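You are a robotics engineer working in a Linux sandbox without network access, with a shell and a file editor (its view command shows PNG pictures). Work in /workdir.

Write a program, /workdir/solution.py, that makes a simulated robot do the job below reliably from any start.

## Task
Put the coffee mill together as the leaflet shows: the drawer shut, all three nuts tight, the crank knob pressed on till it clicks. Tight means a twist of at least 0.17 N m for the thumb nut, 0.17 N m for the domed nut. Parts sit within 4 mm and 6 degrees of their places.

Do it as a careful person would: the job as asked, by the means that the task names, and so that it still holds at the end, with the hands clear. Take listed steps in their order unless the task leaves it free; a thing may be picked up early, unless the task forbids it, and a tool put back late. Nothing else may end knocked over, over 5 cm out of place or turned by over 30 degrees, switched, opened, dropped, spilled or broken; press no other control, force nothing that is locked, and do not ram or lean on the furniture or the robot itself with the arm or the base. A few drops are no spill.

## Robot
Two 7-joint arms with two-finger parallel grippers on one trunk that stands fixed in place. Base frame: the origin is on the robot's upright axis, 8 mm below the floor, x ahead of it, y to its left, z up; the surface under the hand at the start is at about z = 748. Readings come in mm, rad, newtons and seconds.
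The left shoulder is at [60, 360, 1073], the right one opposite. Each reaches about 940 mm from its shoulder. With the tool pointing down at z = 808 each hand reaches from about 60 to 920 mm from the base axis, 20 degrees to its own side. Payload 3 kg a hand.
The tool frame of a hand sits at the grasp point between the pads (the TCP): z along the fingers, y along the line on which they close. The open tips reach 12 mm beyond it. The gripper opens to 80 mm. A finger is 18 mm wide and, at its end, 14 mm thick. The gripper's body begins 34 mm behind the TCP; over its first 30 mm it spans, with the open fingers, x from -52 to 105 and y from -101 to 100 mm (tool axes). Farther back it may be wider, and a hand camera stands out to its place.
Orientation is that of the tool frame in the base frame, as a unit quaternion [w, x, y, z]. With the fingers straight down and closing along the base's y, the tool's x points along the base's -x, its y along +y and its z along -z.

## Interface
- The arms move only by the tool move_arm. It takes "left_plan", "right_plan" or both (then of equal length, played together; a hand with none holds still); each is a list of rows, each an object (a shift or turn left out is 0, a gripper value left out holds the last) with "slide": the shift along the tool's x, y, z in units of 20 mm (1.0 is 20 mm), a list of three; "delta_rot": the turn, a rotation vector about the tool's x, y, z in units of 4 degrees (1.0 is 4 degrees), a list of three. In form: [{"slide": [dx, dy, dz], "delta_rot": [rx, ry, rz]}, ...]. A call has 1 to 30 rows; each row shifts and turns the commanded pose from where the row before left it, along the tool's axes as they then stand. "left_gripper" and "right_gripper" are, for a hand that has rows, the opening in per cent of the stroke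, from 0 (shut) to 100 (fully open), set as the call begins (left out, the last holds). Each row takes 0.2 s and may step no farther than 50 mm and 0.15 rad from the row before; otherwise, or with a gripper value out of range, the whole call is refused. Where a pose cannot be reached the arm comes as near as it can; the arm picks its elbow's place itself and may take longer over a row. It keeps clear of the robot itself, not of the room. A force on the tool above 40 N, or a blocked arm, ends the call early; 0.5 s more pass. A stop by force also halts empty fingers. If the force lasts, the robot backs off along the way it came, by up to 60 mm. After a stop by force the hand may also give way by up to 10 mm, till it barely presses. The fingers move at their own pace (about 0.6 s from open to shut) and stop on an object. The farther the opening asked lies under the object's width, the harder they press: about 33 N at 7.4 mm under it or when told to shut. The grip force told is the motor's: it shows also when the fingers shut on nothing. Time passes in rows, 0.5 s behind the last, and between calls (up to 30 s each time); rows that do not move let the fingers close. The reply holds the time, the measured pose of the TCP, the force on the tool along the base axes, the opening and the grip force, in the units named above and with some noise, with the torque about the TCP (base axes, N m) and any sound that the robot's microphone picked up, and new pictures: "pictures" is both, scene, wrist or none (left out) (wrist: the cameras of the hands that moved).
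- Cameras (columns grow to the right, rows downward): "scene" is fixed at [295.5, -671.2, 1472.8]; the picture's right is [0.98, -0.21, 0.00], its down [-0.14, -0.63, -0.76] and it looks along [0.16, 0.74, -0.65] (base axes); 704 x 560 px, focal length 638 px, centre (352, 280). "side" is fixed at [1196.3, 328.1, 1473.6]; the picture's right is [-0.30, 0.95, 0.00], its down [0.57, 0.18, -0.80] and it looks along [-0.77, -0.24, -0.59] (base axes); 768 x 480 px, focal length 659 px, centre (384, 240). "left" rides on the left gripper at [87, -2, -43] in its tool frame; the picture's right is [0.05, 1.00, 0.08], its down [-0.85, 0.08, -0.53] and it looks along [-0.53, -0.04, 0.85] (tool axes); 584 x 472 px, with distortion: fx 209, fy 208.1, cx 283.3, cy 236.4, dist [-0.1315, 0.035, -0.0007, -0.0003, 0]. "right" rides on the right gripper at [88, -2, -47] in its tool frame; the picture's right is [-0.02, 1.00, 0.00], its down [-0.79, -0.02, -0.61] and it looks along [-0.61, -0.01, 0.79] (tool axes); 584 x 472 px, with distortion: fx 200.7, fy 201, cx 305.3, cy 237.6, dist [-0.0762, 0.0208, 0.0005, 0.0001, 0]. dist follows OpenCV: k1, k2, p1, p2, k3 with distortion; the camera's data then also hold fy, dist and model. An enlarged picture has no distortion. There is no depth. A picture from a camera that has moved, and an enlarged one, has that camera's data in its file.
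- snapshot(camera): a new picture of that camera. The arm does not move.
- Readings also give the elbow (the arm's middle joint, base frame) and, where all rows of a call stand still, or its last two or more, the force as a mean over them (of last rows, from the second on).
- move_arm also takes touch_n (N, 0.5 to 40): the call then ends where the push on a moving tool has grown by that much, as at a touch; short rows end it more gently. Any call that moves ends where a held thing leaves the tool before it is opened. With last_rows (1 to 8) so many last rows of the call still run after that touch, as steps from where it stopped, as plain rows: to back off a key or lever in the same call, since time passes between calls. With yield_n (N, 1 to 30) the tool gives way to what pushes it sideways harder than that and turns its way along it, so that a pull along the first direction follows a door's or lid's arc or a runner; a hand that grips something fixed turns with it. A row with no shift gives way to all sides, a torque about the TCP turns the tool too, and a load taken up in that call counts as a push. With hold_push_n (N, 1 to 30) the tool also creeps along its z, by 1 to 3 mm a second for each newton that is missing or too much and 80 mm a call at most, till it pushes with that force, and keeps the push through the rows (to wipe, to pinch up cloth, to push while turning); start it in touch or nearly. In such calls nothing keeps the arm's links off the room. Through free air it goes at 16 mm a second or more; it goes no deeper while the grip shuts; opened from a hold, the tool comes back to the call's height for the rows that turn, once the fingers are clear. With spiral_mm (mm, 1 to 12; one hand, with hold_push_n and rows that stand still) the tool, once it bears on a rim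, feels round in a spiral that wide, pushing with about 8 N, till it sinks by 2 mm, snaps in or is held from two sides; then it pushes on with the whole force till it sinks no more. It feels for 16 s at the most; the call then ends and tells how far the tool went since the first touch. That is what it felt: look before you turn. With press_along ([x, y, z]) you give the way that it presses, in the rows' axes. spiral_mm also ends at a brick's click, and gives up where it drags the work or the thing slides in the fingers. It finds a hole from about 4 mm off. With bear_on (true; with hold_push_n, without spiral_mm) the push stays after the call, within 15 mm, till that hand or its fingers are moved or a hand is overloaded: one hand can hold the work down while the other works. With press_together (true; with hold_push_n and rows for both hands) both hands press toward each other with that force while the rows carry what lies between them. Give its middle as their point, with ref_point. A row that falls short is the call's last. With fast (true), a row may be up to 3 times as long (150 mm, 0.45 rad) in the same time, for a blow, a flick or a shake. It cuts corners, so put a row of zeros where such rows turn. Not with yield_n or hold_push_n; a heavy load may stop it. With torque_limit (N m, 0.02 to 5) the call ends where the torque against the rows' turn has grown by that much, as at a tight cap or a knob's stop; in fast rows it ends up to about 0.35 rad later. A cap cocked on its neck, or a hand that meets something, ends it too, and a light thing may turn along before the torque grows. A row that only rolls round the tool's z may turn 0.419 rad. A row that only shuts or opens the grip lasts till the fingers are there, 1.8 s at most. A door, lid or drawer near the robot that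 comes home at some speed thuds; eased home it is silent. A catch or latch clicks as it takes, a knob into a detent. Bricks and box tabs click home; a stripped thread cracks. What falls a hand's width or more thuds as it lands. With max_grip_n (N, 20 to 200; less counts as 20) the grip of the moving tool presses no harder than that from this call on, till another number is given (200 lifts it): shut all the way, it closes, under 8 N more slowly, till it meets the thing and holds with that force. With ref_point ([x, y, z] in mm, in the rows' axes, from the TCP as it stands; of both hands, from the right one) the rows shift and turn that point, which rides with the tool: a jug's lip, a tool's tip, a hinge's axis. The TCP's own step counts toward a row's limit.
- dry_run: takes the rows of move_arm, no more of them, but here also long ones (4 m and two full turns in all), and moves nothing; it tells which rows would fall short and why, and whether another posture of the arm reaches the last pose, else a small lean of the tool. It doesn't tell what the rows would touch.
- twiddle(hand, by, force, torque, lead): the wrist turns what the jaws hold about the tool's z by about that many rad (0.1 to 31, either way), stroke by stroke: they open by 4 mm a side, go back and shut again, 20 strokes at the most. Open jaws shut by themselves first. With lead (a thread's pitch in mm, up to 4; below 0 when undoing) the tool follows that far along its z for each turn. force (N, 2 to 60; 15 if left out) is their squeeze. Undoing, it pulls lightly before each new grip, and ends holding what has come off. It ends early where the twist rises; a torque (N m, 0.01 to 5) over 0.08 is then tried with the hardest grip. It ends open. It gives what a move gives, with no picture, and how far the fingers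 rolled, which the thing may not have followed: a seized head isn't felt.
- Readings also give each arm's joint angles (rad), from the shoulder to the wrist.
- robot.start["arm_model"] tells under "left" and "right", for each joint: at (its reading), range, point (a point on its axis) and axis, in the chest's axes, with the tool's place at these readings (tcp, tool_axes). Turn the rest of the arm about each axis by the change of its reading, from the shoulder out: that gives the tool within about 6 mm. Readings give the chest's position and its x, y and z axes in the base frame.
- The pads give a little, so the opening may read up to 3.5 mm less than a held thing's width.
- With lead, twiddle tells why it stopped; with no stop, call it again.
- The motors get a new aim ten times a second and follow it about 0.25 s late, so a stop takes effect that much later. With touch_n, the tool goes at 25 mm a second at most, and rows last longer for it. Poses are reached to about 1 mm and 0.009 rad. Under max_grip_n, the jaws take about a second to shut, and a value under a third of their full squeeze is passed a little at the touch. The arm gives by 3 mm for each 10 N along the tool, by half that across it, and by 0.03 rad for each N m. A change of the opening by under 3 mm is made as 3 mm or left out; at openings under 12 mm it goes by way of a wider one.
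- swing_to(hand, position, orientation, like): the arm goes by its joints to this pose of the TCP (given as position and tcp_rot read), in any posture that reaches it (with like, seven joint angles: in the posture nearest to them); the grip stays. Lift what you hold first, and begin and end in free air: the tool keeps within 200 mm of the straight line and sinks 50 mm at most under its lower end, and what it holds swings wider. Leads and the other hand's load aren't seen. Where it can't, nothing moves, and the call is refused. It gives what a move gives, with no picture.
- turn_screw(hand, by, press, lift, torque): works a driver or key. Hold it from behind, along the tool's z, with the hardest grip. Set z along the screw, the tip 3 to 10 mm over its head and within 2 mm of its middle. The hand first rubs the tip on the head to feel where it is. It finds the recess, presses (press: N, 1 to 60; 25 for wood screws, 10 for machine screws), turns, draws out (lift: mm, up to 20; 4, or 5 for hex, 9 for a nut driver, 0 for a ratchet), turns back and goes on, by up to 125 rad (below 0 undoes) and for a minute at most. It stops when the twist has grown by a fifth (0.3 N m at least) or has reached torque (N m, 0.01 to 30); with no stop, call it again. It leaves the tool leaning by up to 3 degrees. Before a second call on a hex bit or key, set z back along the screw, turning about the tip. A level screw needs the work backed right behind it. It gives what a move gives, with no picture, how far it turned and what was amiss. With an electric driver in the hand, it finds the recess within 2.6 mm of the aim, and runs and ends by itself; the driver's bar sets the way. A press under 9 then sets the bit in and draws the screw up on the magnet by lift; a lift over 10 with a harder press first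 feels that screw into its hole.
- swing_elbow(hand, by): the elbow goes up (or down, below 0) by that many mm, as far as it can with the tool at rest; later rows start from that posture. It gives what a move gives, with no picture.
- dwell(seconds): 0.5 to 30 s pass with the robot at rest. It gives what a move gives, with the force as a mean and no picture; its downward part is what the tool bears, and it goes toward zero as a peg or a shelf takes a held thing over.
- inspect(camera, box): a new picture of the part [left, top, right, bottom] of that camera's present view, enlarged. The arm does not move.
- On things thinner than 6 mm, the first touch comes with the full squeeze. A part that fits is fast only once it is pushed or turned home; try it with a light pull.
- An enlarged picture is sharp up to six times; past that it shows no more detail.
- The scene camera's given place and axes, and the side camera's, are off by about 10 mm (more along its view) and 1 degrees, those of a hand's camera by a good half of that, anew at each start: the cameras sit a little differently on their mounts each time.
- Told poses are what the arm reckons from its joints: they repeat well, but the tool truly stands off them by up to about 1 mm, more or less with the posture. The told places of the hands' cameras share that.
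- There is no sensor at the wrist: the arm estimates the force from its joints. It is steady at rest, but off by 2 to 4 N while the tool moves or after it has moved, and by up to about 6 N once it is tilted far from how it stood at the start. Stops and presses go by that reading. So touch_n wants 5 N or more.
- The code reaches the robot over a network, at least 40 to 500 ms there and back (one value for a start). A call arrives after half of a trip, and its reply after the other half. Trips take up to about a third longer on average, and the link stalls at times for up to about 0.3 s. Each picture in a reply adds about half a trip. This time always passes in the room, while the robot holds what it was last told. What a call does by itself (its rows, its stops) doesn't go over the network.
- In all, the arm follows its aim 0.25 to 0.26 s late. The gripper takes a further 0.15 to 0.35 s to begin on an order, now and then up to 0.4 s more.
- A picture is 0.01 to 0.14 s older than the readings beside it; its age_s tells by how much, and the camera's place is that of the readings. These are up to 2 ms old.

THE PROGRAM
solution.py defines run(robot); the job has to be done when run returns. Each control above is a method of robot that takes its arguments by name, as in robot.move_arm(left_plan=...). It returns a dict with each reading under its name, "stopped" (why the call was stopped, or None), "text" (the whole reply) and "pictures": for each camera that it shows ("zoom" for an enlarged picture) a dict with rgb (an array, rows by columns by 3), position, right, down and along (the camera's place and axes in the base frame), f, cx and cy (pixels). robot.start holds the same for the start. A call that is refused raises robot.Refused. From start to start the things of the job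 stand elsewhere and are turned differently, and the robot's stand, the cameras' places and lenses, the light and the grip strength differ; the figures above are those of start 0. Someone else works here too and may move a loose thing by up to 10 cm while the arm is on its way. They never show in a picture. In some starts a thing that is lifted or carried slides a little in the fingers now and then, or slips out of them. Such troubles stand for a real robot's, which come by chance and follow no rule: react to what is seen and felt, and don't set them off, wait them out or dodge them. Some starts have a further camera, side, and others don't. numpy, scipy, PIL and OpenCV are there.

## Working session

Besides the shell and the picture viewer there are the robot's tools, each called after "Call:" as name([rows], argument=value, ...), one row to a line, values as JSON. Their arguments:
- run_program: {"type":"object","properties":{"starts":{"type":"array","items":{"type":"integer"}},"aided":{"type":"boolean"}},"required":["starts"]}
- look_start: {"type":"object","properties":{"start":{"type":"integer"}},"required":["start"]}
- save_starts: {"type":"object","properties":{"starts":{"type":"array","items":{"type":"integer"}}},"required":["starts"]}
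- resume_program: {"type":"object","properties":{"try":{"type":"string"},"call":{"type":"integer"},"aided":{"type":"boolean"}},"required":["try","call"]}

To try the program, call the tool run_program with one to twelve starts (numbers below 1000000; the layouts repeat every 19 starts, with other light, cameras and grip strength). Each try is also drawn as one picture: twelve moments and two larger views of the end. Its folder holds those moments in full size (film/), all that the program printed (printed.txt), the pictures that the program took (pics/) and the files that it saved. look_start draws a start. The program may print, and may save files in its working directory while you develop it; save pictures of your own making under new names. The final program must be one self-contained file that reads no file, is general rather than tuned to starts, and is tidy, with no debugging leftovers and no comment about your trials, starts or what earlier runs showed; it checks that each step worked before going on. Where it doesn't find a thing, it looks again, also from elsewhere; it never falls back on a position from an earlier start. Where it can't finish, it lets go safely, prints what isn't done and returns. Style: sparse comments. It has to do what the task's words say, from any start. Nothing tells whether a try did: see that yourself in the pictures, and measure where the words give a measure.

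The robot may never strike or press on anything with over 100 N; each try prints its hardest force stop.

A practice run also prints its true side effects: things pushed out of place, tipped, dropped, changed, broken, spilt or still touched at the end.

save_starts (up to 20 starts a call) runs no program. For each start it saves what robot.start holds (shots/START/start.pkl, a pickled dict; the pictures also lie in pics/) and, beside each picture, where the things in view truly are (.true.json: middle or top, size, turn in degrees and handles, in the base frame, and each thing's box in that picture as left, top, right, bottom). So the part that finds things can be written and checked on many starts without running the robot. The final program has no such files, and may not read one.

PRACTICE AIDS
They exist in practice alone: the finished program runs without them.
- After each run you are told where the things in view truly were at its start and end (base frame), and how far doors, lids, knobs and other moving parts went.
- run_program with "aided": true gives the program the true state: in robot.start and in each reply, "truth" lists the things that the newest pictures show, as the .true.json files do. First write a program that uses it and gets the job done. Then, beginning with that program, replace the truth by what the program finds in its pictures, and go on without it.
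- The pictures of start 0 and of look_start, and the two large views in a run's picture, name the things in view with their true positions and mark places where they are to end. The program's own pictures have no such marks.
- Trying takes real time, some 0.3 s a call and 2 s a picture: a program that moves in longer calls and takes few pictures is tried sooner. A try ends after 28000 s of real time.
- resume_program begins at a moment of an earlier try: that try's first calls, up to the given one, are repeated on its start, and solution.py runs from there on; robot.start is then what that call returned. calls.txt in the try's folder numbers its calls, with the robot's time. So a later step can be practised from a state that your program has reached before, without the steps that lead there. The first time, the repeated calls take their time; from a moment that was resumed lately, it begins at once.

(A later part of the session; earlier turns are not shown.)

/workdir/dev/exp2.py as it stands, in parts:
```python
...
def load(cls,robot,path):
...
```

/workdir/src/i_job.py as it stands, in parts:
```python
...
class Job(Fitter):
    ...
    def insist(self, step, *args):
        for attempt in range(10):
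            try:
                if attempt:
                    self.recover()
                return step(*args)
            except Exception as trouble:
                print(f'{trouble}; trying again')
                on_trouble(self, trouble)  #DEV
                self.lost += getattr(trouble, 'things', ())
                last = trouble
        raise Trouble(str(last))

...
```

Call:
run_program(starts=[179,150,151,152,153,154,155,156])

```text
start 179: the program ran to its end; ended at 2095 s after 1249 calls; force stops 0; side effects: none; picture: runs/074_start179/film.png
truly, at the start (base frame, mm): mill case middle [712.0, 65.0, 814.0], turned 97.0 degrees; grounds drawer middle [416.0, 50.0, 756.0], turned 7.0 degrees; burr ring middle [609.0, 284.0, 748.0], turned 140.0 degrees; burr spindle middle [388.0, 272.0, 803.0], turned 132.0 degrees; bean hopper middle [497.0, 243.0, 756.0], turned 43.0 degrees; bridge bar middle [728.0, -148.0, 750.0], turned -73.0 degrees; half lid middle [705.0, -371.0, 744.0], turned -11.0 degrees; half lid middle [892.0, -157.0, 744.0], turned -33.0 degrees; spacer sleeve middle [597.0, -222.0, 739.0], turned 23.0 degrees; setting ring middle [834.0, -345.0, 736.0], turned -91.0 degrees; crank arm middle [562.0, -394.0, 745.0], turned -155.0 degrees; thumb nut middle [590.0, -138.0, 739.0], turned 133.0 degrees; thumb nut middle [631.0, -42.0, 739.0], turned 71.0 degrees; domed nut middle [500.0, -347.0, 742.0], turned -131.0 degrees; crank knob middle [474.0, -195.0, 746.0], turned 175.0 degrees; spindle holder middle [646.0, 207.0, 744.0], turned -76.0 degrees
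truly, at the end (base frame, mm): mill case middle [635.0, 46.0, 814.0], turned -39.0 degrees; grounds drawer middle [621.0, 29.0, 767.0], turned -39.0 degrees; burr ring middle [635.0, 46.0, 824.0], turned 93.0 degrees; burr spindle middle [635.0, 46.0, 858.0], turned 45.0 degrees; bean hopper middle [635.0, 46.0, 852.0], turned 5.0 degrees; bridge bar middle [635.0, 45.0, 881.0], turned -39.0 degrees; half lid middle [655.0, 71.0, 883.0], turned -39.0 degrees; half lid middle [615.0, 22.0, 883.0], turned 140.0 degrees; spacer sleeve middle [635.0, 45.0, 891.0], turned 44.0 degrees; setting ring middle [636.0, 46.0, 903.0], turned -43.0 degrees; crank arm middle [668.0, 19.0, 919.0], turned -39.0 degrees; thumb nut middle [681.0, 8.0, 891.0], turned -33.0 degrees; thumb nut middle [589.0, 84.0, 891.0], turned -143.0 degrees; domed nut middle [636.0, 46.0, 927.0], turned 180.0 degrees; crank knob middle [703.0, -9.0, 934.0], turned -105.0 degrees

start 150: the program ran to its end; ended at 2042 s after 1175 calls; force stops 0; side effects: none; picture: runs/074_start150/film.png
truly, at the start (base frame, mm): mill case middle [483.0, 63.0, 832.0], turned -108.0 degrees; grounds drawer middle [479.0, 256.0, 772.0], turned 148.0 degrees; burr ring middle [595.0, 352.0, 765.0], turned 69.0 degrees; burr spindle middle [768.0, 278.0, 821.0], turned -161.0 degrees; bean hopper middle [457.0, 473.0, 773.0], turned -130.0 degrees; bridge bar middle [597.0, -126.0, 766.0], turned 76.0 degrees; half lid middle [531.0, -330.0, 761.0], turned 162.0 degrees; half lid middle [316.0, -184.0, 761.0], turned -15.0 degrees; spacer sleeve middle [350.0, 165.0, 755.0], turned -166.0 degrees; setting ring middle [397.0, -91.0, 752.0], turned 116.0 degrees; crank arm middle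 [654.0, 12.0, 761.0], turned -104.0 degrees; thumb nut middle [459.0, -239.0, 755.0], turned 61.0 degrees; thumb nut middle [419.0, -195.0, 755.0], turned -80.0 degrees; domed nut middle [682.0, -153.0, 758.0], turned 21.0 degrees; crank knob middle [356.0, -275.0, 763.0], turned 115.0 degrees; spindle holder middle [644.0, 266.0, 760.0], turned -134.0 degrees
truly, at the end (base frame, mm): mill case middle [485.0, 61.0, 832.0], turned -152.0 degrees; grounds drawer middle [476.0, 81.0, 784.0], turned -152.0 degrees; burr ring middle [485.0, 60.0, 842.0], turned 6.0 degrees; burr spindle middle [485.0, 60.0, 877.0], turned -156.0 degrees; bean hopper middle [485.0, 60.0, 871.0], turned -154.0 degrees; bridge bar middle [485.0, 60.0, 900.0], turned 28.0 degrees; half lid middle [470.0, 90.0, 902.0], turned 28.0 degrees; half lid middle [499.0, 32.0, 902.0], turned -152.0 degrees; spacer sleeve middle [485.0, 60.0, 911.0], turned 177.0 degrees; setting ring middle [485.0, 60.0, 922.0], turned 116.0 degrees; crank arm middle [447.0, 40.0, 939.0], turned -152.0 degrees; thumb nut middle [539.0, 89.0, 911.0], turned 22.0 degrees; thumb nut middle [431.0, 32.0, 911.0], turned -132.0 degrees; domed nut middle [485.0, 60.0, 947.0], turned -27.0 degrees; crank knob middle [407.0, 19.0, 955.0], turned -15.0 degrees

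start 151: the program ran to its end; ended at 2367 s after 1453 calls; force stops 0; side effects: none; picture: runs/074_start151/film.png
truly, at the start (base frame, mm): mill case middle [558.0, -43.0, 823.0], turned -99.0 degrees; grounds drawer middle [521.0, 179.0, 767.0], turned -8.0 degrees; burr ring middle [682.0, 195.0, 760.0], turned -99.0 degrees; burr spindle middle [787.0, 26.0, 812.0], turned -91.0 degrees; bean hopper middle [646.0, 347.0, 767.0], turned 69.0 degrees; bridge bar middle [586.0, -280.0, 761.0], turned -129.0 degrees; half lid middle [388.0, -25.0, 755.0], turned 16.0 degrees; half lid middle [472.0, -422.0, 755.0], turned -76.0 degrees; spacer sleeve middle [345.0, -296.0, 750.0], turned 127.0 degrees; setting ring middle [713.0, -62.0, 747.0], turned -38.0 degrees; crank arm middle [697.0, -172.0, 756.0], turned 170.0 degrees; thumb nut middle [348.0, -180.0, 750.0], turned -75.0 degrees; thumb nut middle [401.0, 113.0, 750.0], turned -111.0 degrees; domed nut middle [682.0, -349.0, 753.0], turned -43.0 degrees; crank knob middle [332.0, -130.0, 757.0], turned 171.0 degrees; parts rest middle [566.0, -263.0, 750.0], turned -129.0 degrees
truly, at the end (base frame, mm): mill case middle [547.0, -38.0, 823.0], turned -107.0 degrees; grounds drawer middle [526.0, -32.0, 778.0], turned -106.0 degrees; burr ring middle [547.0, -38.0, 833.0], turned -112.0 degrees; burr spindle middle [547.0, -38.0, 865.0], turned 161.0 degrees; bean hopper middle [547.0, -38.0, 860.0], turned 24.0 degrees; bridge bar middle [546.0, -38.0, 888.0], turned -107.0 degrees; half lid middle [577.0, -47.0, 890.0], turned -106.0 degrees; half lid middle [517.0, -30.0, 890.0], turned 73.0 degrees; spacer sleeve middle [546.0, -39.0, 898.0], turned 180.0 degrees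; setting ring middle [547.0, -38.0, 909.0], turned 70.0 degrees; crank arm middle [534.0, -78.0, 922.0], turned -108.0 degrees; thumb nut middle [530.0, -94.0, 898.0], turned -170.0 degrees; thumb nut middle [564.0, 17.0, 898.0], turned 125.0 degrees; domed nut middle [547.0, -38.0, 933.0], turned -123.0 degrees; crank knob middle [520.0, -120.0, 935.0], turned -146.0 degrees; parts rest middle [566.0, -263.0, 750.0], turned -129.0 degrees

start 152: the program ran to its end; ended at 2142 s after 1300 calls; force stops 0; side effects: none; picture: runs/074_start152/film.png
truly, at the start (base frame, mm): mill case middle [518.0, 129.0, 829.0], turned -87.0 degrees; grounds drawer middle [349.0, 480.0, 771.0], turned 56.0 degrees; burr ring middle [494.0, 494.0, 764.0], turned -21.0 degrees; burr spindle middle [474.0, 357.0, 818.0], turned 75.0 degrees; bean hopper middle [331.0, 234.0, 771.0], turned -78.0 degrees; bridge bar middle [586.0, -109.0, 765.0], turned -116.0 degrees; half lid middle [371.0, -138.0, 760.0], turned -104.0 degrees; half lid middle [730.0, -178.0, 760.0], turned -74.0 degrees; spacer sleeve middle [336.0, -11.0, 754.0], turned 142.0 degrees; setting ring middle [647.0, 134.0, 752.0], turned -1.0 degrees; crank arm middle [301.0, 41.0, 760.0], turned -98.0 degrees; thumb nut middle [667.0, 73.0, 754.0], turned 68.0 degrees; thumb nut middle [616.0, -193.0, 754.0], turned 39.0 degrees; domed nut middle [665.0, -218.0, 757.0], turned 74.0 degrees; crank knob middle [476.0, -273.0, 762.0], turned -137.0 degrees; parts rest middle [563.0, -98.0, 754.0], turned -116.0 degrees
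truly, at the end (base frame, mm): mill case middle [535.0, 128.0, 829.0], turned -73.0 degrees; grounds drawer middle [515.0, 121.0, 783.0], turned -73.0 degrees; burr ring middle [535.0, 127.0, 838.0], turned -38.0 degrees; burr spindle middle [535.0, 128.0, 872.0], turned 13.0 degrees; bean hopper middle [535.0, 128.0, 867.0], turned -86.0 degrees; bridge bar middle [536.0, 128.0, 895.0], turned -72.0 degrees; half lid middle [566.0, 137.0, 897.0], turned -72.0 degrees; half lid middle [506.0, 119.0, 897.0], turned 108.0 degrees; spacer sleeve middle [536.0, 127.0, 905.0], turned 51.0 degrees; setting ring middle [536.0, 128.0, 916.0], turned 16.0 degrees; crank arm middle [549.0, 88.0, 932.0], turned -72.0 degrees; thumb nut middle [553.0, 71.0, 905.0], turned 27.0 degrees; thumb nut middle [518.0, 184.0, 905.0], turned 95.0 degrees; domed nut middle [536.0, 128.0, 940.0], turned -72.0 degrees; crank knob middle [562.0, 46.0, 948.0], turned 21.0 degrees; spindle holder middle [489.0, 286.0, 759.0], turned -61.0 degrees

start 153: the program ran to its end; ended at 1898 s after 1213 calls; force stops 0; side effects: none; picture: runs/074_start153/film.png
truly, at the start (base frame, mm): mill case middle [610.0, 125.0, 822.0], turned -95.0 degrees; grounds drawer middle [584.0, 478.0, 766.0], turned -170.0 degrees; burr ring middle [789.0, 188.0, 759.0], turned -124.0 degrees; burr spindle middle [560.0, 317.0, 811.0], turned 86.0 degrees; bean hopper middle [445.0, 126.0, 766.0], turned -29.0 degrees; bridge bar middle [718.0, -79.0, 760.0], turned -87.0 degrees; half lid middle [542.0, -227.0, 755.0], turned 30.0 degrees; half lid middle [477.0, -8.0, 755.0], turned 3.0 degrees; spacer sleeve middle [771.0, 118.0, 749.0], turned -163.0 degrees; setting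 ring middle [461.0, -62.0, 747.0], turned 29.0 degrees; crank arm middle [779.0, -23.0, 755.0], turned -57.0 degrees; thumb nut middle [565.0, -37.0, 749.0], turned 109.0 degrees; thumb nut middle [426.0, 237.0, 749.0], turned 125.0 degrees; domed nut middle [716.0, -251.0, 752.0], turned -141.0 degrees; crank knob middle [457.0, -261.0, 757.0], turned -90.0 degrees; spindle holder middle [641.0, 341.0, 754.0], turned -127.0 degrees
truly, at the end (base frame, mm): mill case middle [611.0, 126.0, 822.0], turned -95.0 degrees; grounds drawer middle [591.0, 129.0, 777.0], turned -95.0 degrees; burr ring middle [611.0, 126.0, 831.0], turned -143.0 degrees; burr spindle middle [611.0, 127.0, 863.0], turned 80.0 degrees; bean hopper middle [611.0, 126.0, 858.0], turned -4.0 degrees; bridge bar middle [611.0, 126.0, 885.0], turned -95.0 degrees; half lid middle [581.0, 129.0, 887.0], turned 85.0 degrees; half lid middle [641.0, 125.0, 887.0], turned -95.0 degrees; spacer sleeve middle [611.0, 126.0, 895.0], turned 125.0 degrees; setting ring middle [611.0, 126.0, 906.0], turned 83.0 degrees; crank arm middle [608.0, 87.0, 922.0], turned -94.0 degrees; thumb nut middle [606.0, 69.0, 895.0], turned -148.0 degrees; thumb nut middle [617.0, 183.0, 895.0], turned -155.0 degrees; domed nut middle [611.0, 127.0, 929.0], turned -151.0 degrees; crank knob middle [605.0, 44.0, 937.0], turned -156.0 degrees

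start 154: the program ran to its end; ended at 2139 s after 1245 calls; force stops 0; side effects: none; picture: runs/074_start154/film.png
truly, at the start (base frame, mm): mill case middle [587.0, 279.0, 817.0], turned 17.0 degrees; grounds drawer middle [388.0, 633.0, 757.0], turned 137.0 degrees; burr ring middle [619.0, 422.0, 750.0], turned -173.0 degrees; burr spindle middle [583.0, 497.0, 806.0], turned 70.0 degrees; bean hopper middle [303.0, 387.0, 758.0], turned 23.0 degrees; bridge bar middle [615.0, -17.0, 751.0], turned -90.0 degrees; half lid middle [350.0, -90.0, 746.0], turned 45.0 degrees; half lid middle [422.0, 60.0, 746.0], turned -24.0 degrees; spacer sleeve middle [321.0, 90.0, 740.0], turned 125.0 degrees; setting ring middle [372.0, 276.0, 737.0], turned -105.0 degrees; crank arm middle [606.0, -191.0, 746.0], turned -116.0 degrees; thumb nut middle [438.0, 199.0, 740.0], turned -102.0 degrees; thumb nut middle [324.0, -2.0, 740.0], turned -59.0 degrees; domed nut middle [363.0, 184.0, 743.0], turned 23.0 degrees; crank knob middle [617.0, 155.0, 748.0], turned -8.0 degrees; spindle holder middle [506.0, 453.0, 745.0], turned -30.0 degrees
truly, at the end (base frame, mm): mill case middle [547.0, 324.0, 817.0], turned -13.0 degrees; grounds drawer middle [543.0, 302.0, 769.0], turned -13.0 degrees; burr ring middle [547.0, 324.0, 827.0], turned -118.0 degrees; burr spindle middle [546.0, 324.0, 862.0], turned 72.0 degrees; bean hopper middle [546.0, 325.0, 857.0], turned 67.0 degrees; bridge bar middle [546.0, 324.0, 886.0], turned -13.0 degrees; half lid middle [539.0, 293.0, 888.0], turned 167.0 degrees; half lid middle [554.0, 356.0, 888.0], turned -13.0 degrees; spacer sleeve middle [546.0, 324.0, 896.0], turned 127.0 degrees; setting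 ring middle [546.0, 324.0, 908.0], turned -16.0 degrees; crank arm middle [588.0, 315.0, 925.0], turned -12.0 degrees; thumb nut middle [606.0, 310.0, 896.0], turned 89.0 degrees; thumb nut middle [487.0, 338.0, 896.0], turned -118.0 degrees; domed nut middle [546.0, 324.0, 933.0], turned 156.0 degrees; crank knob middle [633.0, 306.0, 941.0], turned -13.0 degrees; spindle holder middle [506.0, 453.0, 745.0], turned -30.0 degrees

start 155: the program ran to its end; ended at 1772 s after 945 calls; force stops 0; side effects: none; picture: runs/074_start155/film.png
truly, at the start (base frame, mm): mill case middle [460.0, 325.0, 813.0], turned -102.0 degrees; grounds drawer middle [272.0, 669.0, 756.0], turned 169.0 degrees; burr ring middle [613.0, 344.0, 749.0], turned -152.0 degrees; burr spindle middle [615.0, 576.0, 802.0], turned 170.0 degrees; bean hopper middle [345.0, 489.0, 756.0], turned 49.0 degrees; bridge bar middle [607.0, 143.0, 750.0], turned -83.0 degrees; half lid middle [423.0, -77.0, 745.0], turned 4.0 degrees; half lid middle [552.0, -156.0, 745.0], turned -99.0 degrees; spacer sleeve middle [733.0, 41.0, 739.0], turned -136.0 degrees; setting ring middle [486.0, 189.0, 737.0], turned 119.0 degrees; crank arm middle [327.0, 319.0, 745.0], turned 60.0 degrees; thumb nut middle [639.0, -32.0, 739.0], turned -95.0 degrees; thumb nut middle [678.0, 218.0, 739.0], turned 165.0 degrees; domed nut middle [357.0, 69.0, 742.0], turned 177.0 degrees; crank knob middle [550.0, 0.0, 747.0], turned -4.0 degrees; spindle holder middle [559.0, 531.0, 744.0], turned -48.0 degrees
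truly, at the end (base frame, mm): mill case middle [481.0, 369.0, 813.0], turned -28.0 degrees; grounds drawer middle [471.0, 350.0, 767.0], turned -28.0 degrees; burr ring middle [481.0, 368.0, 823.0], turned -43.0 degrees; burr spindle middle [481.0, 369.0, 856.0], turned 138.0 degrees; bean hopper middle [482.0, 369.0, 851.0], turned 52.0 degrees; bridge bar middle [481.0, 369.0, 879.0], turned -28.0 degrees; half lid middle [496.0, 396.0, 880.0], turned -28.0 degrees; half lid middle [467.0, 342.0, 880.0], turned 152.0 degrees; spacer sleeve middle [481.0, 369.0, 889.0], turned -125.0 degrees; setting ring middle [481.0, 369.0, 900.0], turned -131.0 degrees; crank arm middle [328.0, 318.0, 745.0], turned 66.0 degrees; thumb nut middle [429.0, 396.0, 889.0], turned 11.0 degrees; thumb nut middle [533.0, 341.0, 889.0], turned -146.0 degrees; domed nut middle [357.0, 69.0, 742.0], turned 177.0 degrees; crank knob middle [550.0, 0.0, 747.0], turned -4.0 degrees; parts rest middle [581.0, 140.0, 739.0], turned -83.0 degrees

start 156: the program ran to its end; ended at 2355 s after 1219 calls; force stops 0; side effects: none; picture: runs/074_start156/film.png
truly, at the start (base frame, mm): mill case middle [639.0, 319.0, 833.0], turned 3.0 degrees; grounds drawer middle [431.0, 212.0, 773.0], turned -33.0 degrees; burr ring middle [585.0, 566.0, 766.0], turned 1.0 degrees; burr spindle middle [595.0, 179.0, 822.0], turned -92.0 degrees; bean hopper middle [397.0, 615.0, 774.0], turned -15.0 degrees; bridge bar middle [661.0, 88.0, 767.0], turned -71.0 degrees; half lid middle [584.0, -120.0, 761.0], turned 4.0 degrees; half lid middle [424.0, -195.0, 761.0], turned 142.0 degrees; spacer sleeve middle [478.0, 350.0, 756.0], turned 138.0 degrees; setting ring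 middle [749.0, 91.0, 753.0], turned -89.0 degrees; crank arm middle [523.0, 82.0, 762.0], turned 155.0 degrees; thumb nut middle [346.0, 180.0, 756.0], turned -133.0 degrees; thumb nut middle [445.0, 64.0, 756.0], turned 39.0 degrees; domed nut middle [321.0, 341.0, 759.0], turned 61.0 degrees; crank knob middle [526.0, -6.0, 764.0], turned 50.0 degrees; parts rest middle [636.0, 79.0, 756.0], turned -71.0 degrees
truly, at the end (base frame, mm): mill case middle [640.0, 320.0, 833.0], turned -87.0 degrees; grounds drawer middle [618.0, 318.0, 785.0], turned -87.0 degrees; burr ring middle [641.0, 320.0, 843.0], turned -27.0 degrees; burr spindle middle [640.0, 320.0, 878.0], turned -92.0 degrees; bean hopper middle [641.0, 320.0, 873.0], turned -52.0 degrees; bridge bar middle [641.0, 320.0, 902.0], turned -87.0 degrees; half lid middle [609.0, 319.0, 904.0], turned 93.0 degrees; half lid middle [673.0, 322.0, 904.0], turned -87.0 degrees; spacer sleeve middle [641.0, 320.0, 913.0], turned 141.0 degrees; setting ring middle [641.0, 320.0, 924.0], turned -90.0 degrees; crank arm middle [643.0, 277.0, 941.0], turned -86.0 degrees; thumb nut middle [644.0, 259.0, 913.0], turned -60.0 degrees; thumb nut middle [637.0, 382.0, 913.0], turned 137.0 degrees; domed nut middle [640.0, 320.0, 949.0], turned -66.0 degrees; crank knob middle [647.0, 231.0, 957.0], turned 39.0 degrees; spindle holder middle [541.0, 479.0, 761.0], turned -99.0 degrees
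```

```bash
cd /workdir; awk '/take setting ring/{n++} n>=2' runs/074_start155/log.txt | cut -c1-220 | tail -90; for d in runs/074_*; do echo "== $d"; grep -h "DROP\|trying again" $d/log.txt | grep -v "left the tool" | sed 's/#### DROP \(.*\) from \([0-9-]*\).*/[\1 \2]/; s/; trying again//' | tr '\n' ' '; echo; done
```

```text
carry crank to [473.19 119.81 736.31] yaw 180.0 tilt 20.0
take crank right 7.2 lean 45 open 14 t=1692 n=897
   > 1706.8 right right hand out of reach, approached as far as the arm can: row 25 (row 25: the arm would meet the other arm; short by 4.0 mm and 0.017 rad)
the right arm stopped: out of reach; trying again
!! TROUBLE t=1707 n=900 fit_part>mount>put_on>fetch>carry>take>travel>fly>cross>go 
== saved 900 (3, None) t=1707 n=900
   > 1710.4 right right hand out of reach, approached as far as the arm can: row 2 (row 2: the arm would meet the other arm; short by 4.0 mm and 0.0 rad)
   > 1711.3 right right hand out of reach, approached as far as the arm can: row 1 (row 1: the arm would meet the other arm; short by 5.0 mm and 0.0 rad)
carry crank to [473.19 119.81 736.31] yaw 180.0 tilt 20.0
take crank right 7.2 lean 45 open 14 t=1711 n=904
   > 1714.1 right right hand out of reach, approached as far as the arm can: row 1 (row 1: the arm would meet the other arm; short by 25.0 mm and 0.07 rad)
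the right arm stopped: out of reach; trying again
!! TROUBLE t=1714 n=905 fit_part>mount>put_on>fetch>carry>take>travel>fly>cross>go 
== saved 905 (3, None) t=1714 n=905
   > 1717.5 right right hand out of reach, approached as far as the arm can: row 1 (row 1: the arm would meet the other arm; short by 4.0 mm and 0.0 rad)
   > 1718.5 right right hand out of reach, approached as far as the arm can: row 1 (row 1: the arm would meet the other arm; short by 5.0 mm and 0.0 rad)
carry crank to [473.19 119.81 736.31] yaw 180.0 tilt 20.0
take crank right 7.2 lean 45 open 14 t=1718 n=909
   > 1721.3 right right hand out of reach, approached as far as the arm can: row 1 (row 1: the arm would meet the other arm; short by 25.0 mm and 0.07 rad)
the right arm stopped: out of reach; trying again
!! TROUBLE t=1721 n=910 fit_part>mount>put_on>fetch>carry>take>travel>fly>cross>go 
== saved 910 (3, None) t=1721 n=910
   > 1724.7 right right hand out of reach, approached as far as the arm can: row 1 (row 1: the arm would meet the other arm; short by 4.0 mm and 0.0 rad)
   > 1725.7 right right hand out of reach, approached as far as the arm can: row 1 (row 1: the arm would meet the other arm; short by 5.0 mm and 0.0 rad)
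carry crank to [473.19 119.81 736.31] yaw 180.0 tilt 20.0
take crank right 7.2 lean 45 open 14 t=1726 n=914
   > 1728.5 right right hand out of reach, approached as far as the arm can: row 1 (row 1: the arm would meet the other arm; short by 25.0 mm and 0.07 rad)
the right arm stopped: out of reach; trying again
!! TROUBLE t=1728 n=915 fit_part>mount>put_on>fetch>carry>take>travel>fly>cross>go 
== saved 915 (3, None) t=1728 n=915
   > 1731.8 right right hand out of reach, approached as far as the arm can: row 1 (row 1: the arm would meet the other arm; short by 4.0 mm and 0.0 rad)
   > 1732.8 right right hand out of reach, approached as far as the arm can: row 1 (row 1: the arm would meet the other arm; short by 5.0 mm and 0.0 rad)
carry crank to [473.19 119.81 736.31] yaw 180.0 tilt 20.0
take crank right 7.2 lean 45 open 14 t=1733 n=919
   > 1735.7 right right hand out of reach, approached as far as the arm can: row 1 (row 1: the arm would meet the other arm; short by 25.0 mm and 0.07 rad)
the right arm stopped: out of reach; trying again
!! TROUBLE t=1736 n=920 fit_part>mount>put_on>fetch>carry>take>travel>fly>cross>go 
== saved 920 (3, None) t=1736 n=920
   > 1739.1 right right hand out of reach, approached as far as the arm can: row 1 (row 1: the arm would meet the other arm; short by 4.0 mm and 0.0 rad)
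   > 1740.1 right right hand out of reach, approached as far as the arm can: row 1 (row 1: the arm would meet the other arm; short by 5.0 mm and 0.0 rad)
carry crank to [473.19 119.81 736.31] yaw 180.0 tilt 20.0
take crank right 7.2 lean 45 open 14 t=1740 n=924
   > 1743.0 right right hand out of reach, approached as far as the arm can: row 1 (row 1: the arm would meet the other arm; short by 25.0 mm and 0.07 rad)
the right arm stopped: out of reach; trying again
!! TROUBLE t=1743 n=925 fit_part>mount>put_on>fetch>carry>take>travel>fly>cross>go 
== saved 925 (3, None) t=1743 n=925
   > 1746.4 right right hand out of reach, approached as far as the arm can: row 1 (row 1: the arm would meet the other arm; short by 4.0 mm and 0.0 rad)
   > 1747.4 right right hand out of reach, approached as far as the arm can: row 1 (row 1: the arm would meet the other arm; short by 5.0 mm and 0.0 rad)
carry crank to [473.19 119.81 736.31] yaw 180.0 tilt 20.0
take crank right 7.2 lean 45 open 14 t=1747 n=929
   > 1750.2 right right hand out of reach, approached as far as the arm can: row 1 (row 1: the arm would meet the other arm; short by 25.0 mm and 0.07 rad)
the right arm stopped: out of reach; trying again
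!! TROUBLE t=1750 n=930 fit_part>mount>put_on>fetch>carry>take>travel>fly>cross>go 
== saved 930 (3, None) t=1750 n=930
   > 1753.5 right right hand out of reach, approached as far as the arm can: row 1 (row 1: the arm would meet the other arm; short by 4.0 mm and 0.0 rad)
   > 1754.5 right right hand out of reach, approached as far as the arm can: row 1 (row 1: the arm would meet the other arm; short by 5.0 mm and 0.0 rad)
carry crank to [473.19 119.81 736.31] yaw 180.0 tilt 20.0
take crank right 7.2 lean 45 open 14 t=1754 n=934
   > 1757.3 right right hand out of reach, approached as far as the arm can: row 1 (row 1: the arm would meet the other arm; short by 25.0 mm and 0.07 rad)
the right arm stopped: out of reach; trying again
!! TROUBLE t=1757 n=935 fit_part>mount>put_on>fetch>carry>take>travel>fly>cross>go 
== saved 935 (3, None) t=1757 n=935
   > 1760.7 right right hand out of reach, approached as far as the arm can: row 1 (row 1: the arm would meet the other arm; short by 4.0 mm and 0.0 rad)
   > 1761.7 right right hand out of reach, approached as far as the arm can: row 1 (row 1: the arm would meet the other arm; short by 5.0 mm and 0.0 rad)
carry crank to [473.19 119.81 736.31] yaw 180.0 tilt 20.0
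take crank right 7.2 lean 45 open 14 t=1762 n=939
   > 1764.4 right right hand out of reach, approached as far as the arm can: row 1 (row 1: the arm would meet the other arm; short by 25.0 mm and 0.07 rad)
the right arm stopped: out of reach; trying again
!! TROUBLE t=1764 n=940 fit_part>mount>put_on>fetch>carry>take>travel>fly>cross>go 
== saved 940 (3, None) t=1764 n=940
   > 1767.8 right right hand out of reach, approached as far as the arm can: row 1 (row 1: the arm would meet the other arm; short by 4.0 mm and 0.0 rad)
   > 1768.8 right right hand out of reach, approached as far as the arm can: row 1 (row 1: the arm would meet the other arm; short by 5.0 mm and 0.0 rad)
carry crank to [473.19 119.81 736.31] yaw 180.0 tilt 20.0
take crank right 7.2 lean 45 open 14 t=1769 n=944
   > 1771.5 right right hand out of reach, approached as far as the arm can: row 1 (row 1: the arm would meet the other arm; short by 25.0 mm and 0.07 rad)
the right arm stopped: out of reach; trying again
!! TROUBLE t=1772 n=945 fit_part>mount>put_on>fetch>carry>take>travel>fly>cross>go 
== saved 945 (3, None) t=1772 n=945
FAILED t=1772 n=945 Traceback (most recent call last):
  File "solution.py", line 2756, in run
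    if C.get('EXEC'): exec(open('/workdir/dev/steps.py').read(),{**globals(),**locals()})
                      ~~~~^^^^^^^^^^^^^^^^^^^^^^^^^^^^^^^^^^^^^^^^^^^^^^^^^^^^^^^^^^^^^^^
  File "<string>", line 17, in <module>
  File "solution.py", line 2638, in assemble
    self.insist(self.fit_part, undone[0])
    ~~~~~~~~~~~^^^^^^^^^^^^^^^^^^^^^^^^^^
  File "solution.py", line 2620, in insist
    raise Trouble(str(last))
<run_path>.Trouble: the right arm stopped: out of reach

== runs/074_start150
[drawer 48] [ring 78] [spindle 65] [hopper 64] [bridge 63] [thumb nut 21] [thumb nut 52] [lid 52] [lid 25] [sleeve 65] [setting ring 26] [crank 37] [domed nut 20] [knob 55] 
== runs/074_start151
[lid 72] [setting ring 39] [drawer 26] [ring 38] [spindle 19] [hopper 78] [bridge 38] [thumb nut 19] the fingers lost the thumb nut [thumb nut 24] [lid 38] [sleeve 24] [crank 60] [domed nut 53] [knob 26] the knob is not in its place the knob is not in its place the knob is not in its place the knob is not in its place the knob is not in its place the knob is not in its place the knob is not in its place the knob is not in its place the knob is not in its place 
== runs/074_start152
[setting ring 37] [drawer 25] [ring 66] [spindle 50] [hopper 37] [bridge 51] [thumb nut 22] [thumb nut 81] the thumb nut is not tight [lid 40] [lid 80] [sleeve 66] [crank 60] [domed nut 67] [knob 43] 
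== runs/074_start153
[hopper 50] [drawer 50] [ring 66] [spindle 37] [bridge 92] [thumb nut 50] [thumb nut 40] [lid 78] [lid 79] [sleeve 74] [setting ring 66] [crank 31] the crank is not where it was [domed nut 34] [knob 63] 
== runs/074_start154
[ring 51] [drawer 20] [spindle 65] [hopper 17] the hopper has slipped [bridge 86] [thumb nut 37] [thumb nut 34] [lid 20] [lid 32] [sleeve 19] [setting ring 65] [crank 25] [domed nut 51] 
== runs/074_start155
[crank 78] [drawer 65] [ring 65] [spindle 24] [hopper 77] [bridge 88] [thumb nut 25] [thumb nut 38] [lid 25] [lid 25] [sleeve 51] [setting ring 78] the right arm stopped: out of reach the right arm stopped: out of reach the right arm stopped: out of reach the right arm stopped: out of reach the right arm stopped: out of reach the right arm stopped: out of reach the right arm stopped: out of reach the right arm stopped: out of reach the right arm stopped: out of reach the right arm stopped: out of reach 
== runs/074_start156
[sleeve 19] [drawer 19] [ring 38] the ring is not where it was [spindle 25] [hopper 48] [bridge 76] [thumb nut 26] [thumb nut 79] [lid 27] [lid 5] [setting ring 46] [crank 35] [domed nut 20] [knob 59] 
== runs/074_start179
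[thumb nut 21] [drawer 65] [spindle 63] [hopper 22] [bridge 92] [thumb nut 39] [lid 38] [lid 25] [sleeve 25] [setting ring 21] [crank 20] [domed nut 25] [knob 19] 
```

```bash
cd /workdir && awk '/DROP knob/{f=1} f' runs/074_start151/log.txt | grep -v "== saved\|  mill \|  host \|  bias\|TROUBLE" | cut -c1-210 | head -70; echo ......; tail -22 runs/074_start151/log.txt | cut -c1-200
```

```text
#### DROP knob from 26 [ 316.41 -140.62  780.35] yaw -157.8 tilt 78.9 t=1999 n=1156
the left arm stopped: the held thing left the tool; trying again
 find knob [([315.0, -140.0], 0.61), ([343.0, -127.0], 0.51), ([337.0, -155.0], 0.39)]
  see knob [ 315.07 -139.6   754.09] yaw 21.7 tilt 78.9 0.64 0.0
carry knob to [ 357.59 -156.62  754.1 ] yaw -60.0 tilt 78.9
take knob left 1.1 lean 0 open 14 t=2017 n=1171
  see knob [ 315.44 -139.79  754.09] yaw -158.9 tilt 78.9 0.64 0.0
  see knob [ 314.97 -139.76  753.67] yaw -156.9 tilt 79.7 0.67 0.0
  width 28.3 28.7 31.3 z -0.9
  inhand [-0.36  0.07  0.01] yaw 0.2 tilt 1.1 0.68 28.3 vs grip [-0.19 -0.15 -0.12] yaw -1.1 tilt 0.7
  set down [-0.72 -0.3  -0.89] yaw 0.2 tilt 0.3
take knob right 5.6 lean 37 open 14 t=2045 n=1189
  swung left 1.0 [ 1.   -0.33 -0.35  2.21 -0.12  1.23  0.09] [ 0.   -0.77  0.    2.57  0.    1.34  0.  ] [-101.  360. 1357.] [0.45 0.16] t=2051 n=1191
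  see knob [ 357.25 -157.17  754.1 ] yaw 118.5 tilt 78.9 0.64 0.0
  see knob [ 357.5  -157.18  754.09] yaw 118.4 tilt 78.9 0.68 0.0
  width 28.3 28.7 31.0 z -0.4
   > 2074.8 right right hand out of reach, approached as far as the arm can: row 1
  elbow right -215 -214 [ 0.09 -0.15  0.3   2.47  1.16  0.65 -1.8 ] (np.float64(0.6485515488384951), np.float64(0.2815327533721077))
  inhand [-0.63 -0.28 -0.09] yaw -0.1 tilt 0.9 0.69 28.3 vs grip [ 0.62 -0.38 -0.  ] yaw 0.3 tilt 1.1
  inhand [-0.42  0.28 -0.22] yaw 0.0 tilt 0.7 0.68 28.3 vs grip [ 0.78 -0.08  0.11] yaw 0.3 tilt 1.8
  down to 9.56 [ 0.18 -0.42] [-1.2  1.4  2.1] t=2085 n=1214
  over knob [ 88.36  -0.85 175.54] yaw 180.0 tilt 0.2 [0.21, 0.41, 0.22, 0.21, 0.22, 0.2] 
 mounted knob [-0.99  4.27  0.18] t=2090 n=1220
the knob is not in its place; trying again
take knob right 1.0 lean 0 open 14 t=2093 n=1222
  see knob [ 520.89 -120.21  916.32] yaw 59.6 tilt 4.4 0.69 0.0
  see knob [ 521.2  -119.97  915.44] yaw 62.1 tilt 4.5 0.71 0.0
  width 28.3 28.7 30.7 z 170.5
  inhand [ 0.34 -0.05  0.13] yaw -0.0 tilt 1.2 0.67 28.3 vs grip [-0.94  0.09 -0.47] yaw 0.4 tilt 1.0
  inhand [-0.07 -0.03 -0.42] yaw 0.2 tilt 1.2 0.67 28.3 vs grip [-0.21  0.03 -0.05] yaw 0.2 tilt 0.4
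  down to -2.5 [ 0.09 -0.2 ] [-0.4  0.2  3. ] t=2122 n=1244
  over knob [ 84.79  -0.38 172.08] yaw -179.5 tilt 3.7 [0.7, 0.7, 0.21, 0.19, 0.14, 0.14] 
 mounted knob [-4.45  0.47  3.71] t=2127 n=1250
the knob is not in its place; trying again
take knob right 1.5 lean 4 open 14 t=2130 n=1252
  see knob [ 521.17 -119.45  915.96] yaw 87.2 tilt 3.7 0.7 0.0
  see knob [ 521.62 -119.45  915.97] yaw 91.4 tilt 3.7 0.68 0.0
  width 28.1 28.7 31.1 z 171.2
  inhand [-0.29  0.19 -0.35] yaw 0.0 tilt 0.0 0.67 28.1 vs grip [ 0.23 -0.01  1.01] yaw 1.6 tilt 0.2
  inhand [ 0.22 -0.03  0.13] yaw 0.0 tilt 0.1 0.66 28.1 vs grip [ 0.05 -0.04  0.87] yaw 1.5 tilt 0.2
  down to -1.62 [-0.06 -0.38] [-0.1  0.6  3.5] t=2158 n=1274
  over knob [ 84.92  -0.33 172.26] yaw -180.0 tilt 3.6 [0.69, 0.7, 0.48, 0.21, 0.17, 0.16] 
 mounted knob [-4.26  0.58  3.61] t=2162 n=1280
the knob is not in its place; trying again
take knob right 1.5 lean 4 open 14 t=2166 n=1282
  see knob [ 521.61 -119.66  916.11] yaw 74.9 tilt 3.6 0.7 0.0
  see knob [ 521.8  -119.93  916.09] yaw 76.8 tilt 3.6 0.68 0.0
  width 28.3 28.7 30.9 z 171.1
  inhand [ 0.27  0.23 -0.29] yaw -0.2 tilt 0.5 0.68 28.1 vs grip [-0.12  0.1  -0.18] yaw 0.8 tilt 0.7
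  inhand [ 0.06 -0.06  0.14] yaw -0.2 tilt 0.3 0.68 28.1 vs grip [-0.01  0.07 -0.32] yaw 1.1 tilt 0.3
  down to -2.56 [-0.17  0.26] [0.1 0.8 1.4] t=2192 n=1303
  over knob [ 85.    -1.34 172.46] yaw 179.1 tilt 3.8 [0.71, 0.71, 0.25, 0.19, 0.15, 0.15] 
 mounted knob [-4.07  0.87  3.76] t=2197 n=1309
the knob is not in its place; trying again
take knob right 1.5 lean 4 open 14 t=2200 n=1311
  see knob [ 520.85 -119.13  916.4 ] yaw 85.5 tilt 3.8 0.7 0.0
  see knob [ 520.97 -119.63  916.38] yaw 87.0 tilt 3.8 0.62 0.0
  width 28.3 28.7 31.1 z 171.2
  inhand [ 0.35  0.21 -0.47] yaw 0.1 tilt 0.0 0.67 28.3 vs grip [-0.55  0.15  0.66] yaw 0.4 tilt 0.3
  inhand [-0.07 -0.32  0.58] yaw -0.1 tilt 0.2 0.69 28.3 vs grip [-0.55 -0.2   0.08] yaw 0.5 tilt 0.3
  down to -2.18 [-0.27 -0.12] [0.1 1.9 2.1] t=2226 n=1332
  over knob [ 84.75  -1.33 172.13] yaw -178.9 tilt 3.7 [0.7, 0.7, 0.7, 0.21, 0.17, 0.16] 
 mounted knob [-4.39  0.43  3.65] t=2231 n=1338
the knob is not in its place; trying again
take knob right 1.5 lean 4 open 14 t=2235 n=1340
  see knob [ 520.43 -119.41  916.03] yaw 75.3 tilt 3.7 0.68 0.0
  see knob [ 521.   -119.51  916.01] yaw 77.0 tilt 3.7 0.68 0.0
  width 28.3 28.7 30.8 z 171.1
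  inhand [ 0.16  0.05 -0.24] yaw 0.2 tilt 1.4 0.67 28.3 vs grip [-1.04  0.11  0.22] yaw 0.7 tilt 1.0
  inhand [ 0.1  -0.09  0.45] yaw -0.2 tilt 0.9 0.68 28.3 vs grip [-0.66  0.01 -0.23] yaw 0.9 tilt 0.1
......
  host [  1.77  -0.28 168.19] yaw -0.9 tilt 0.5 [  2.94  -0.05 308.18] [(-108, 0.56), (-108, 0.56), (-103, 0.23), (-116, 0.1), (-101, 0.18), (-97, 0.11)] 
  inhand [-0.09 -0.24  0.14] yaw -0.5 tilt 0.3 0.68 28.1 vs grip [-1.01 -0.11  0.04] yaw 0.9 tilt 0.6
  down to -3.13 [-0.09 -0.02] [0.1 3.4 1.6] t=2362 n=1447
  mill [-0.07  0.1  -0.21] yaw 0.5 tilt 0.0 0.61
  host [  0.75   0.05 168.34] yaw -1.0 tilt 0.5 [  1.92   0.28 308.34] [(-107, 0.67), (-107, 0.67), (-107, 0.67), (-108, 0.66), (-102, 0.35), (-97, 0.2)] 
  over knob [ 84.8   -2.2  171.94] yaw -178.3 tilt 3.7 [0.69, 0.69, 0.27, 0.28, 0.16, 0.17] 
 mounted knob [-4.59  0.85  3.71] t=2366 n=1453
the knob is not in its place; trying again
!! TROUBLE t=2366 n=1453 fit_part>mount 
== saved 1453 (1, None) t=2366 n=1453
FAILED t=2366 n=1453 Traceback (most recent call last):
  File "solution.py", line 2756, in run
    if C.get('EXEC'): exec(open('/workdir/dev/steps.py').read(),{**globals(),**locals()})
                      ~~~~^^^^^^^^^^^^^^^^^^^^^^^^^^^^^^^^^^^^^^^^^^^^^^^^^^^^^^^^^^^^^^^
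  File "<string>", line 17, in <module>
  File "solution.py", line 2638, in assemble
    self.insist(self.fit_part, undone[0])
    ~~~~~~~~~~~^^^^^^^^^^^^^^^^^^^^^^^^^^
  File "solution.py", line 2620, in insist
    raise Trouble(str(last))
<run_path>.Trouble: the knob is not in its place
```

```bash
cd /workdir && grep -n "crank" runs/074_start155/log.txt | cut -c1-200 | head -24; grep -n "^site" runs/074_start155/log.txt; python3 -c "
import pickle,numpy as np
np.set_printoptions(precision=2,suppress=True)
for n in (900,905):
    S=pickle.load(open(f'runs/074_start155/state_{n}.pkl','rb'))
    for told,q,el,w in S['at']: print(n,told[:3,3],told[:3,0],told[:3,2],q,el)
"
```

```text
23: find crank [([307.0, 283.0], 0.51), ([351.0, 357.0], 0.38)]
41:carry crank to [402.81 100.   732.83] yaw 0.0 tilt 0.0
42:take crank right 3.0 lean 15 open 14 t=148 n=89
43:  see crank [307.1  283.84 732.81] yaw 59.8 tilt 0.0 0.73 0.0
44:  see crank [306.95 283.23 732.82] yaw 59.8 tilt 0.0 0.7 0.0
46:#### DROP crank from 78 [306.01 284.08 810.37] yaw 59.9 tilt 0.3 t=187 n=100
50: find crank [([312.0, 281.0], 0.57), ([312.0, 280.0], 0.53), ([349.0, 360.0], 0.44)]
51:  see crank [312.38 280.85 732.81] yaw 66.0 tilt 0.0 0.66 0.0
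110:  other crank [('[363.76 357.49 743.04] yaw -113.6 tilt 90.0', np.float64(0.53))]
154:  other crank [('[312.62 280.69 732.82] yaw 66.2 tilt 0.0', np.float64(0.5))]
310:  other crank [('[312.14 281.07 732.82] yaw 66.1 tilt 0.0', np.float64(0.5))]
421:carry crank to [473.19 119.81 736.31] yaw 180.0 tilt 20.0
422:take crank right 7.2 lean 45 open 14 t=1692 n=897
429:carry crank to [473.19 119.81 736.31] yaw 180.0 tilt 20.0
430:take crank right 7.2 lean 45 open 14 t=1711 n=904
437:carry crank to [473.19 119.81 736.31] yaw 180.0 tilt 20.0
438:take crank right 7.2 lean 45 open 14 t=1718 n=909
445:carry crank to [473.19 119.81 736.31] yaw 180.0 tilt 20.0
446:take crank right 7.2 lean 45 open 14 t=1726 n=914
453:carry crank to [473.19 119.81 736.31] yaw 180.0 tilt 20.0
454:take crank right 7.2 lean 45 open 14 t=1733 n=919
461:carry crank to [473.19 119.81 736.31] yaw 180.0 tilt 20.0
462:take crank right 7.2 lean 45 open 14 t=1740 n=924
469:carry crank to [473.19 119.81 736.31] yaw 180.0 tilt 20.0
40:site 1.8 [460.51 324.84 732.81] yaw -42.0 tilt 0.0 from [460.51 324.84 732.81] yaw -102.0 tilt 0.0
52:site 2.1 [480.51 364.84 732.81] yaw -27.0 tilt 0.0 from [460.51 324.84 732.81] yaw -102.0 tilt 0.0
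70:site 0.1 [480.7  365.89 732.72] yaw -27.4 tilt 0.0 from [480.7  365.89 732.72] yaw -27.4 tilt 0.0
900 [ 218.2  636.1 1142.8] [-1.   -0.01 -0.  ] [-0.  0. -1.] [-0.59 -0.84 -0.35  2.57 -0.27  1.38 -0.77] [-107.9  281.9 1342.1]
900 [356.6 235.6 855.8] [ 0.58 -0.49  0.65] [ 0.61 -0.27 -0.75] [ 0.88  0.78  0.5   1.62 -1.15  1.27 -0.6 ] [ 205.1 -124.1 1246.2]
905 [ 218.2  635.9 1143.1] [-1.   -0.01 -0.  ] [-0.  0. -1.] [-0.59 -0.84 -0.35  2.57 -0.27  1.38 -0.77] [-107.9  281.9 1342.1]
905 [356.3 235.6 856.5] [ 0.58 -0.49  0.65] [ 0.61 -0.26 -0.75] [ 0.88  0.78  0.5   1.62 -1.15  1.27 -0.6 ] [ 204.9 -124.8 1247.1]
```

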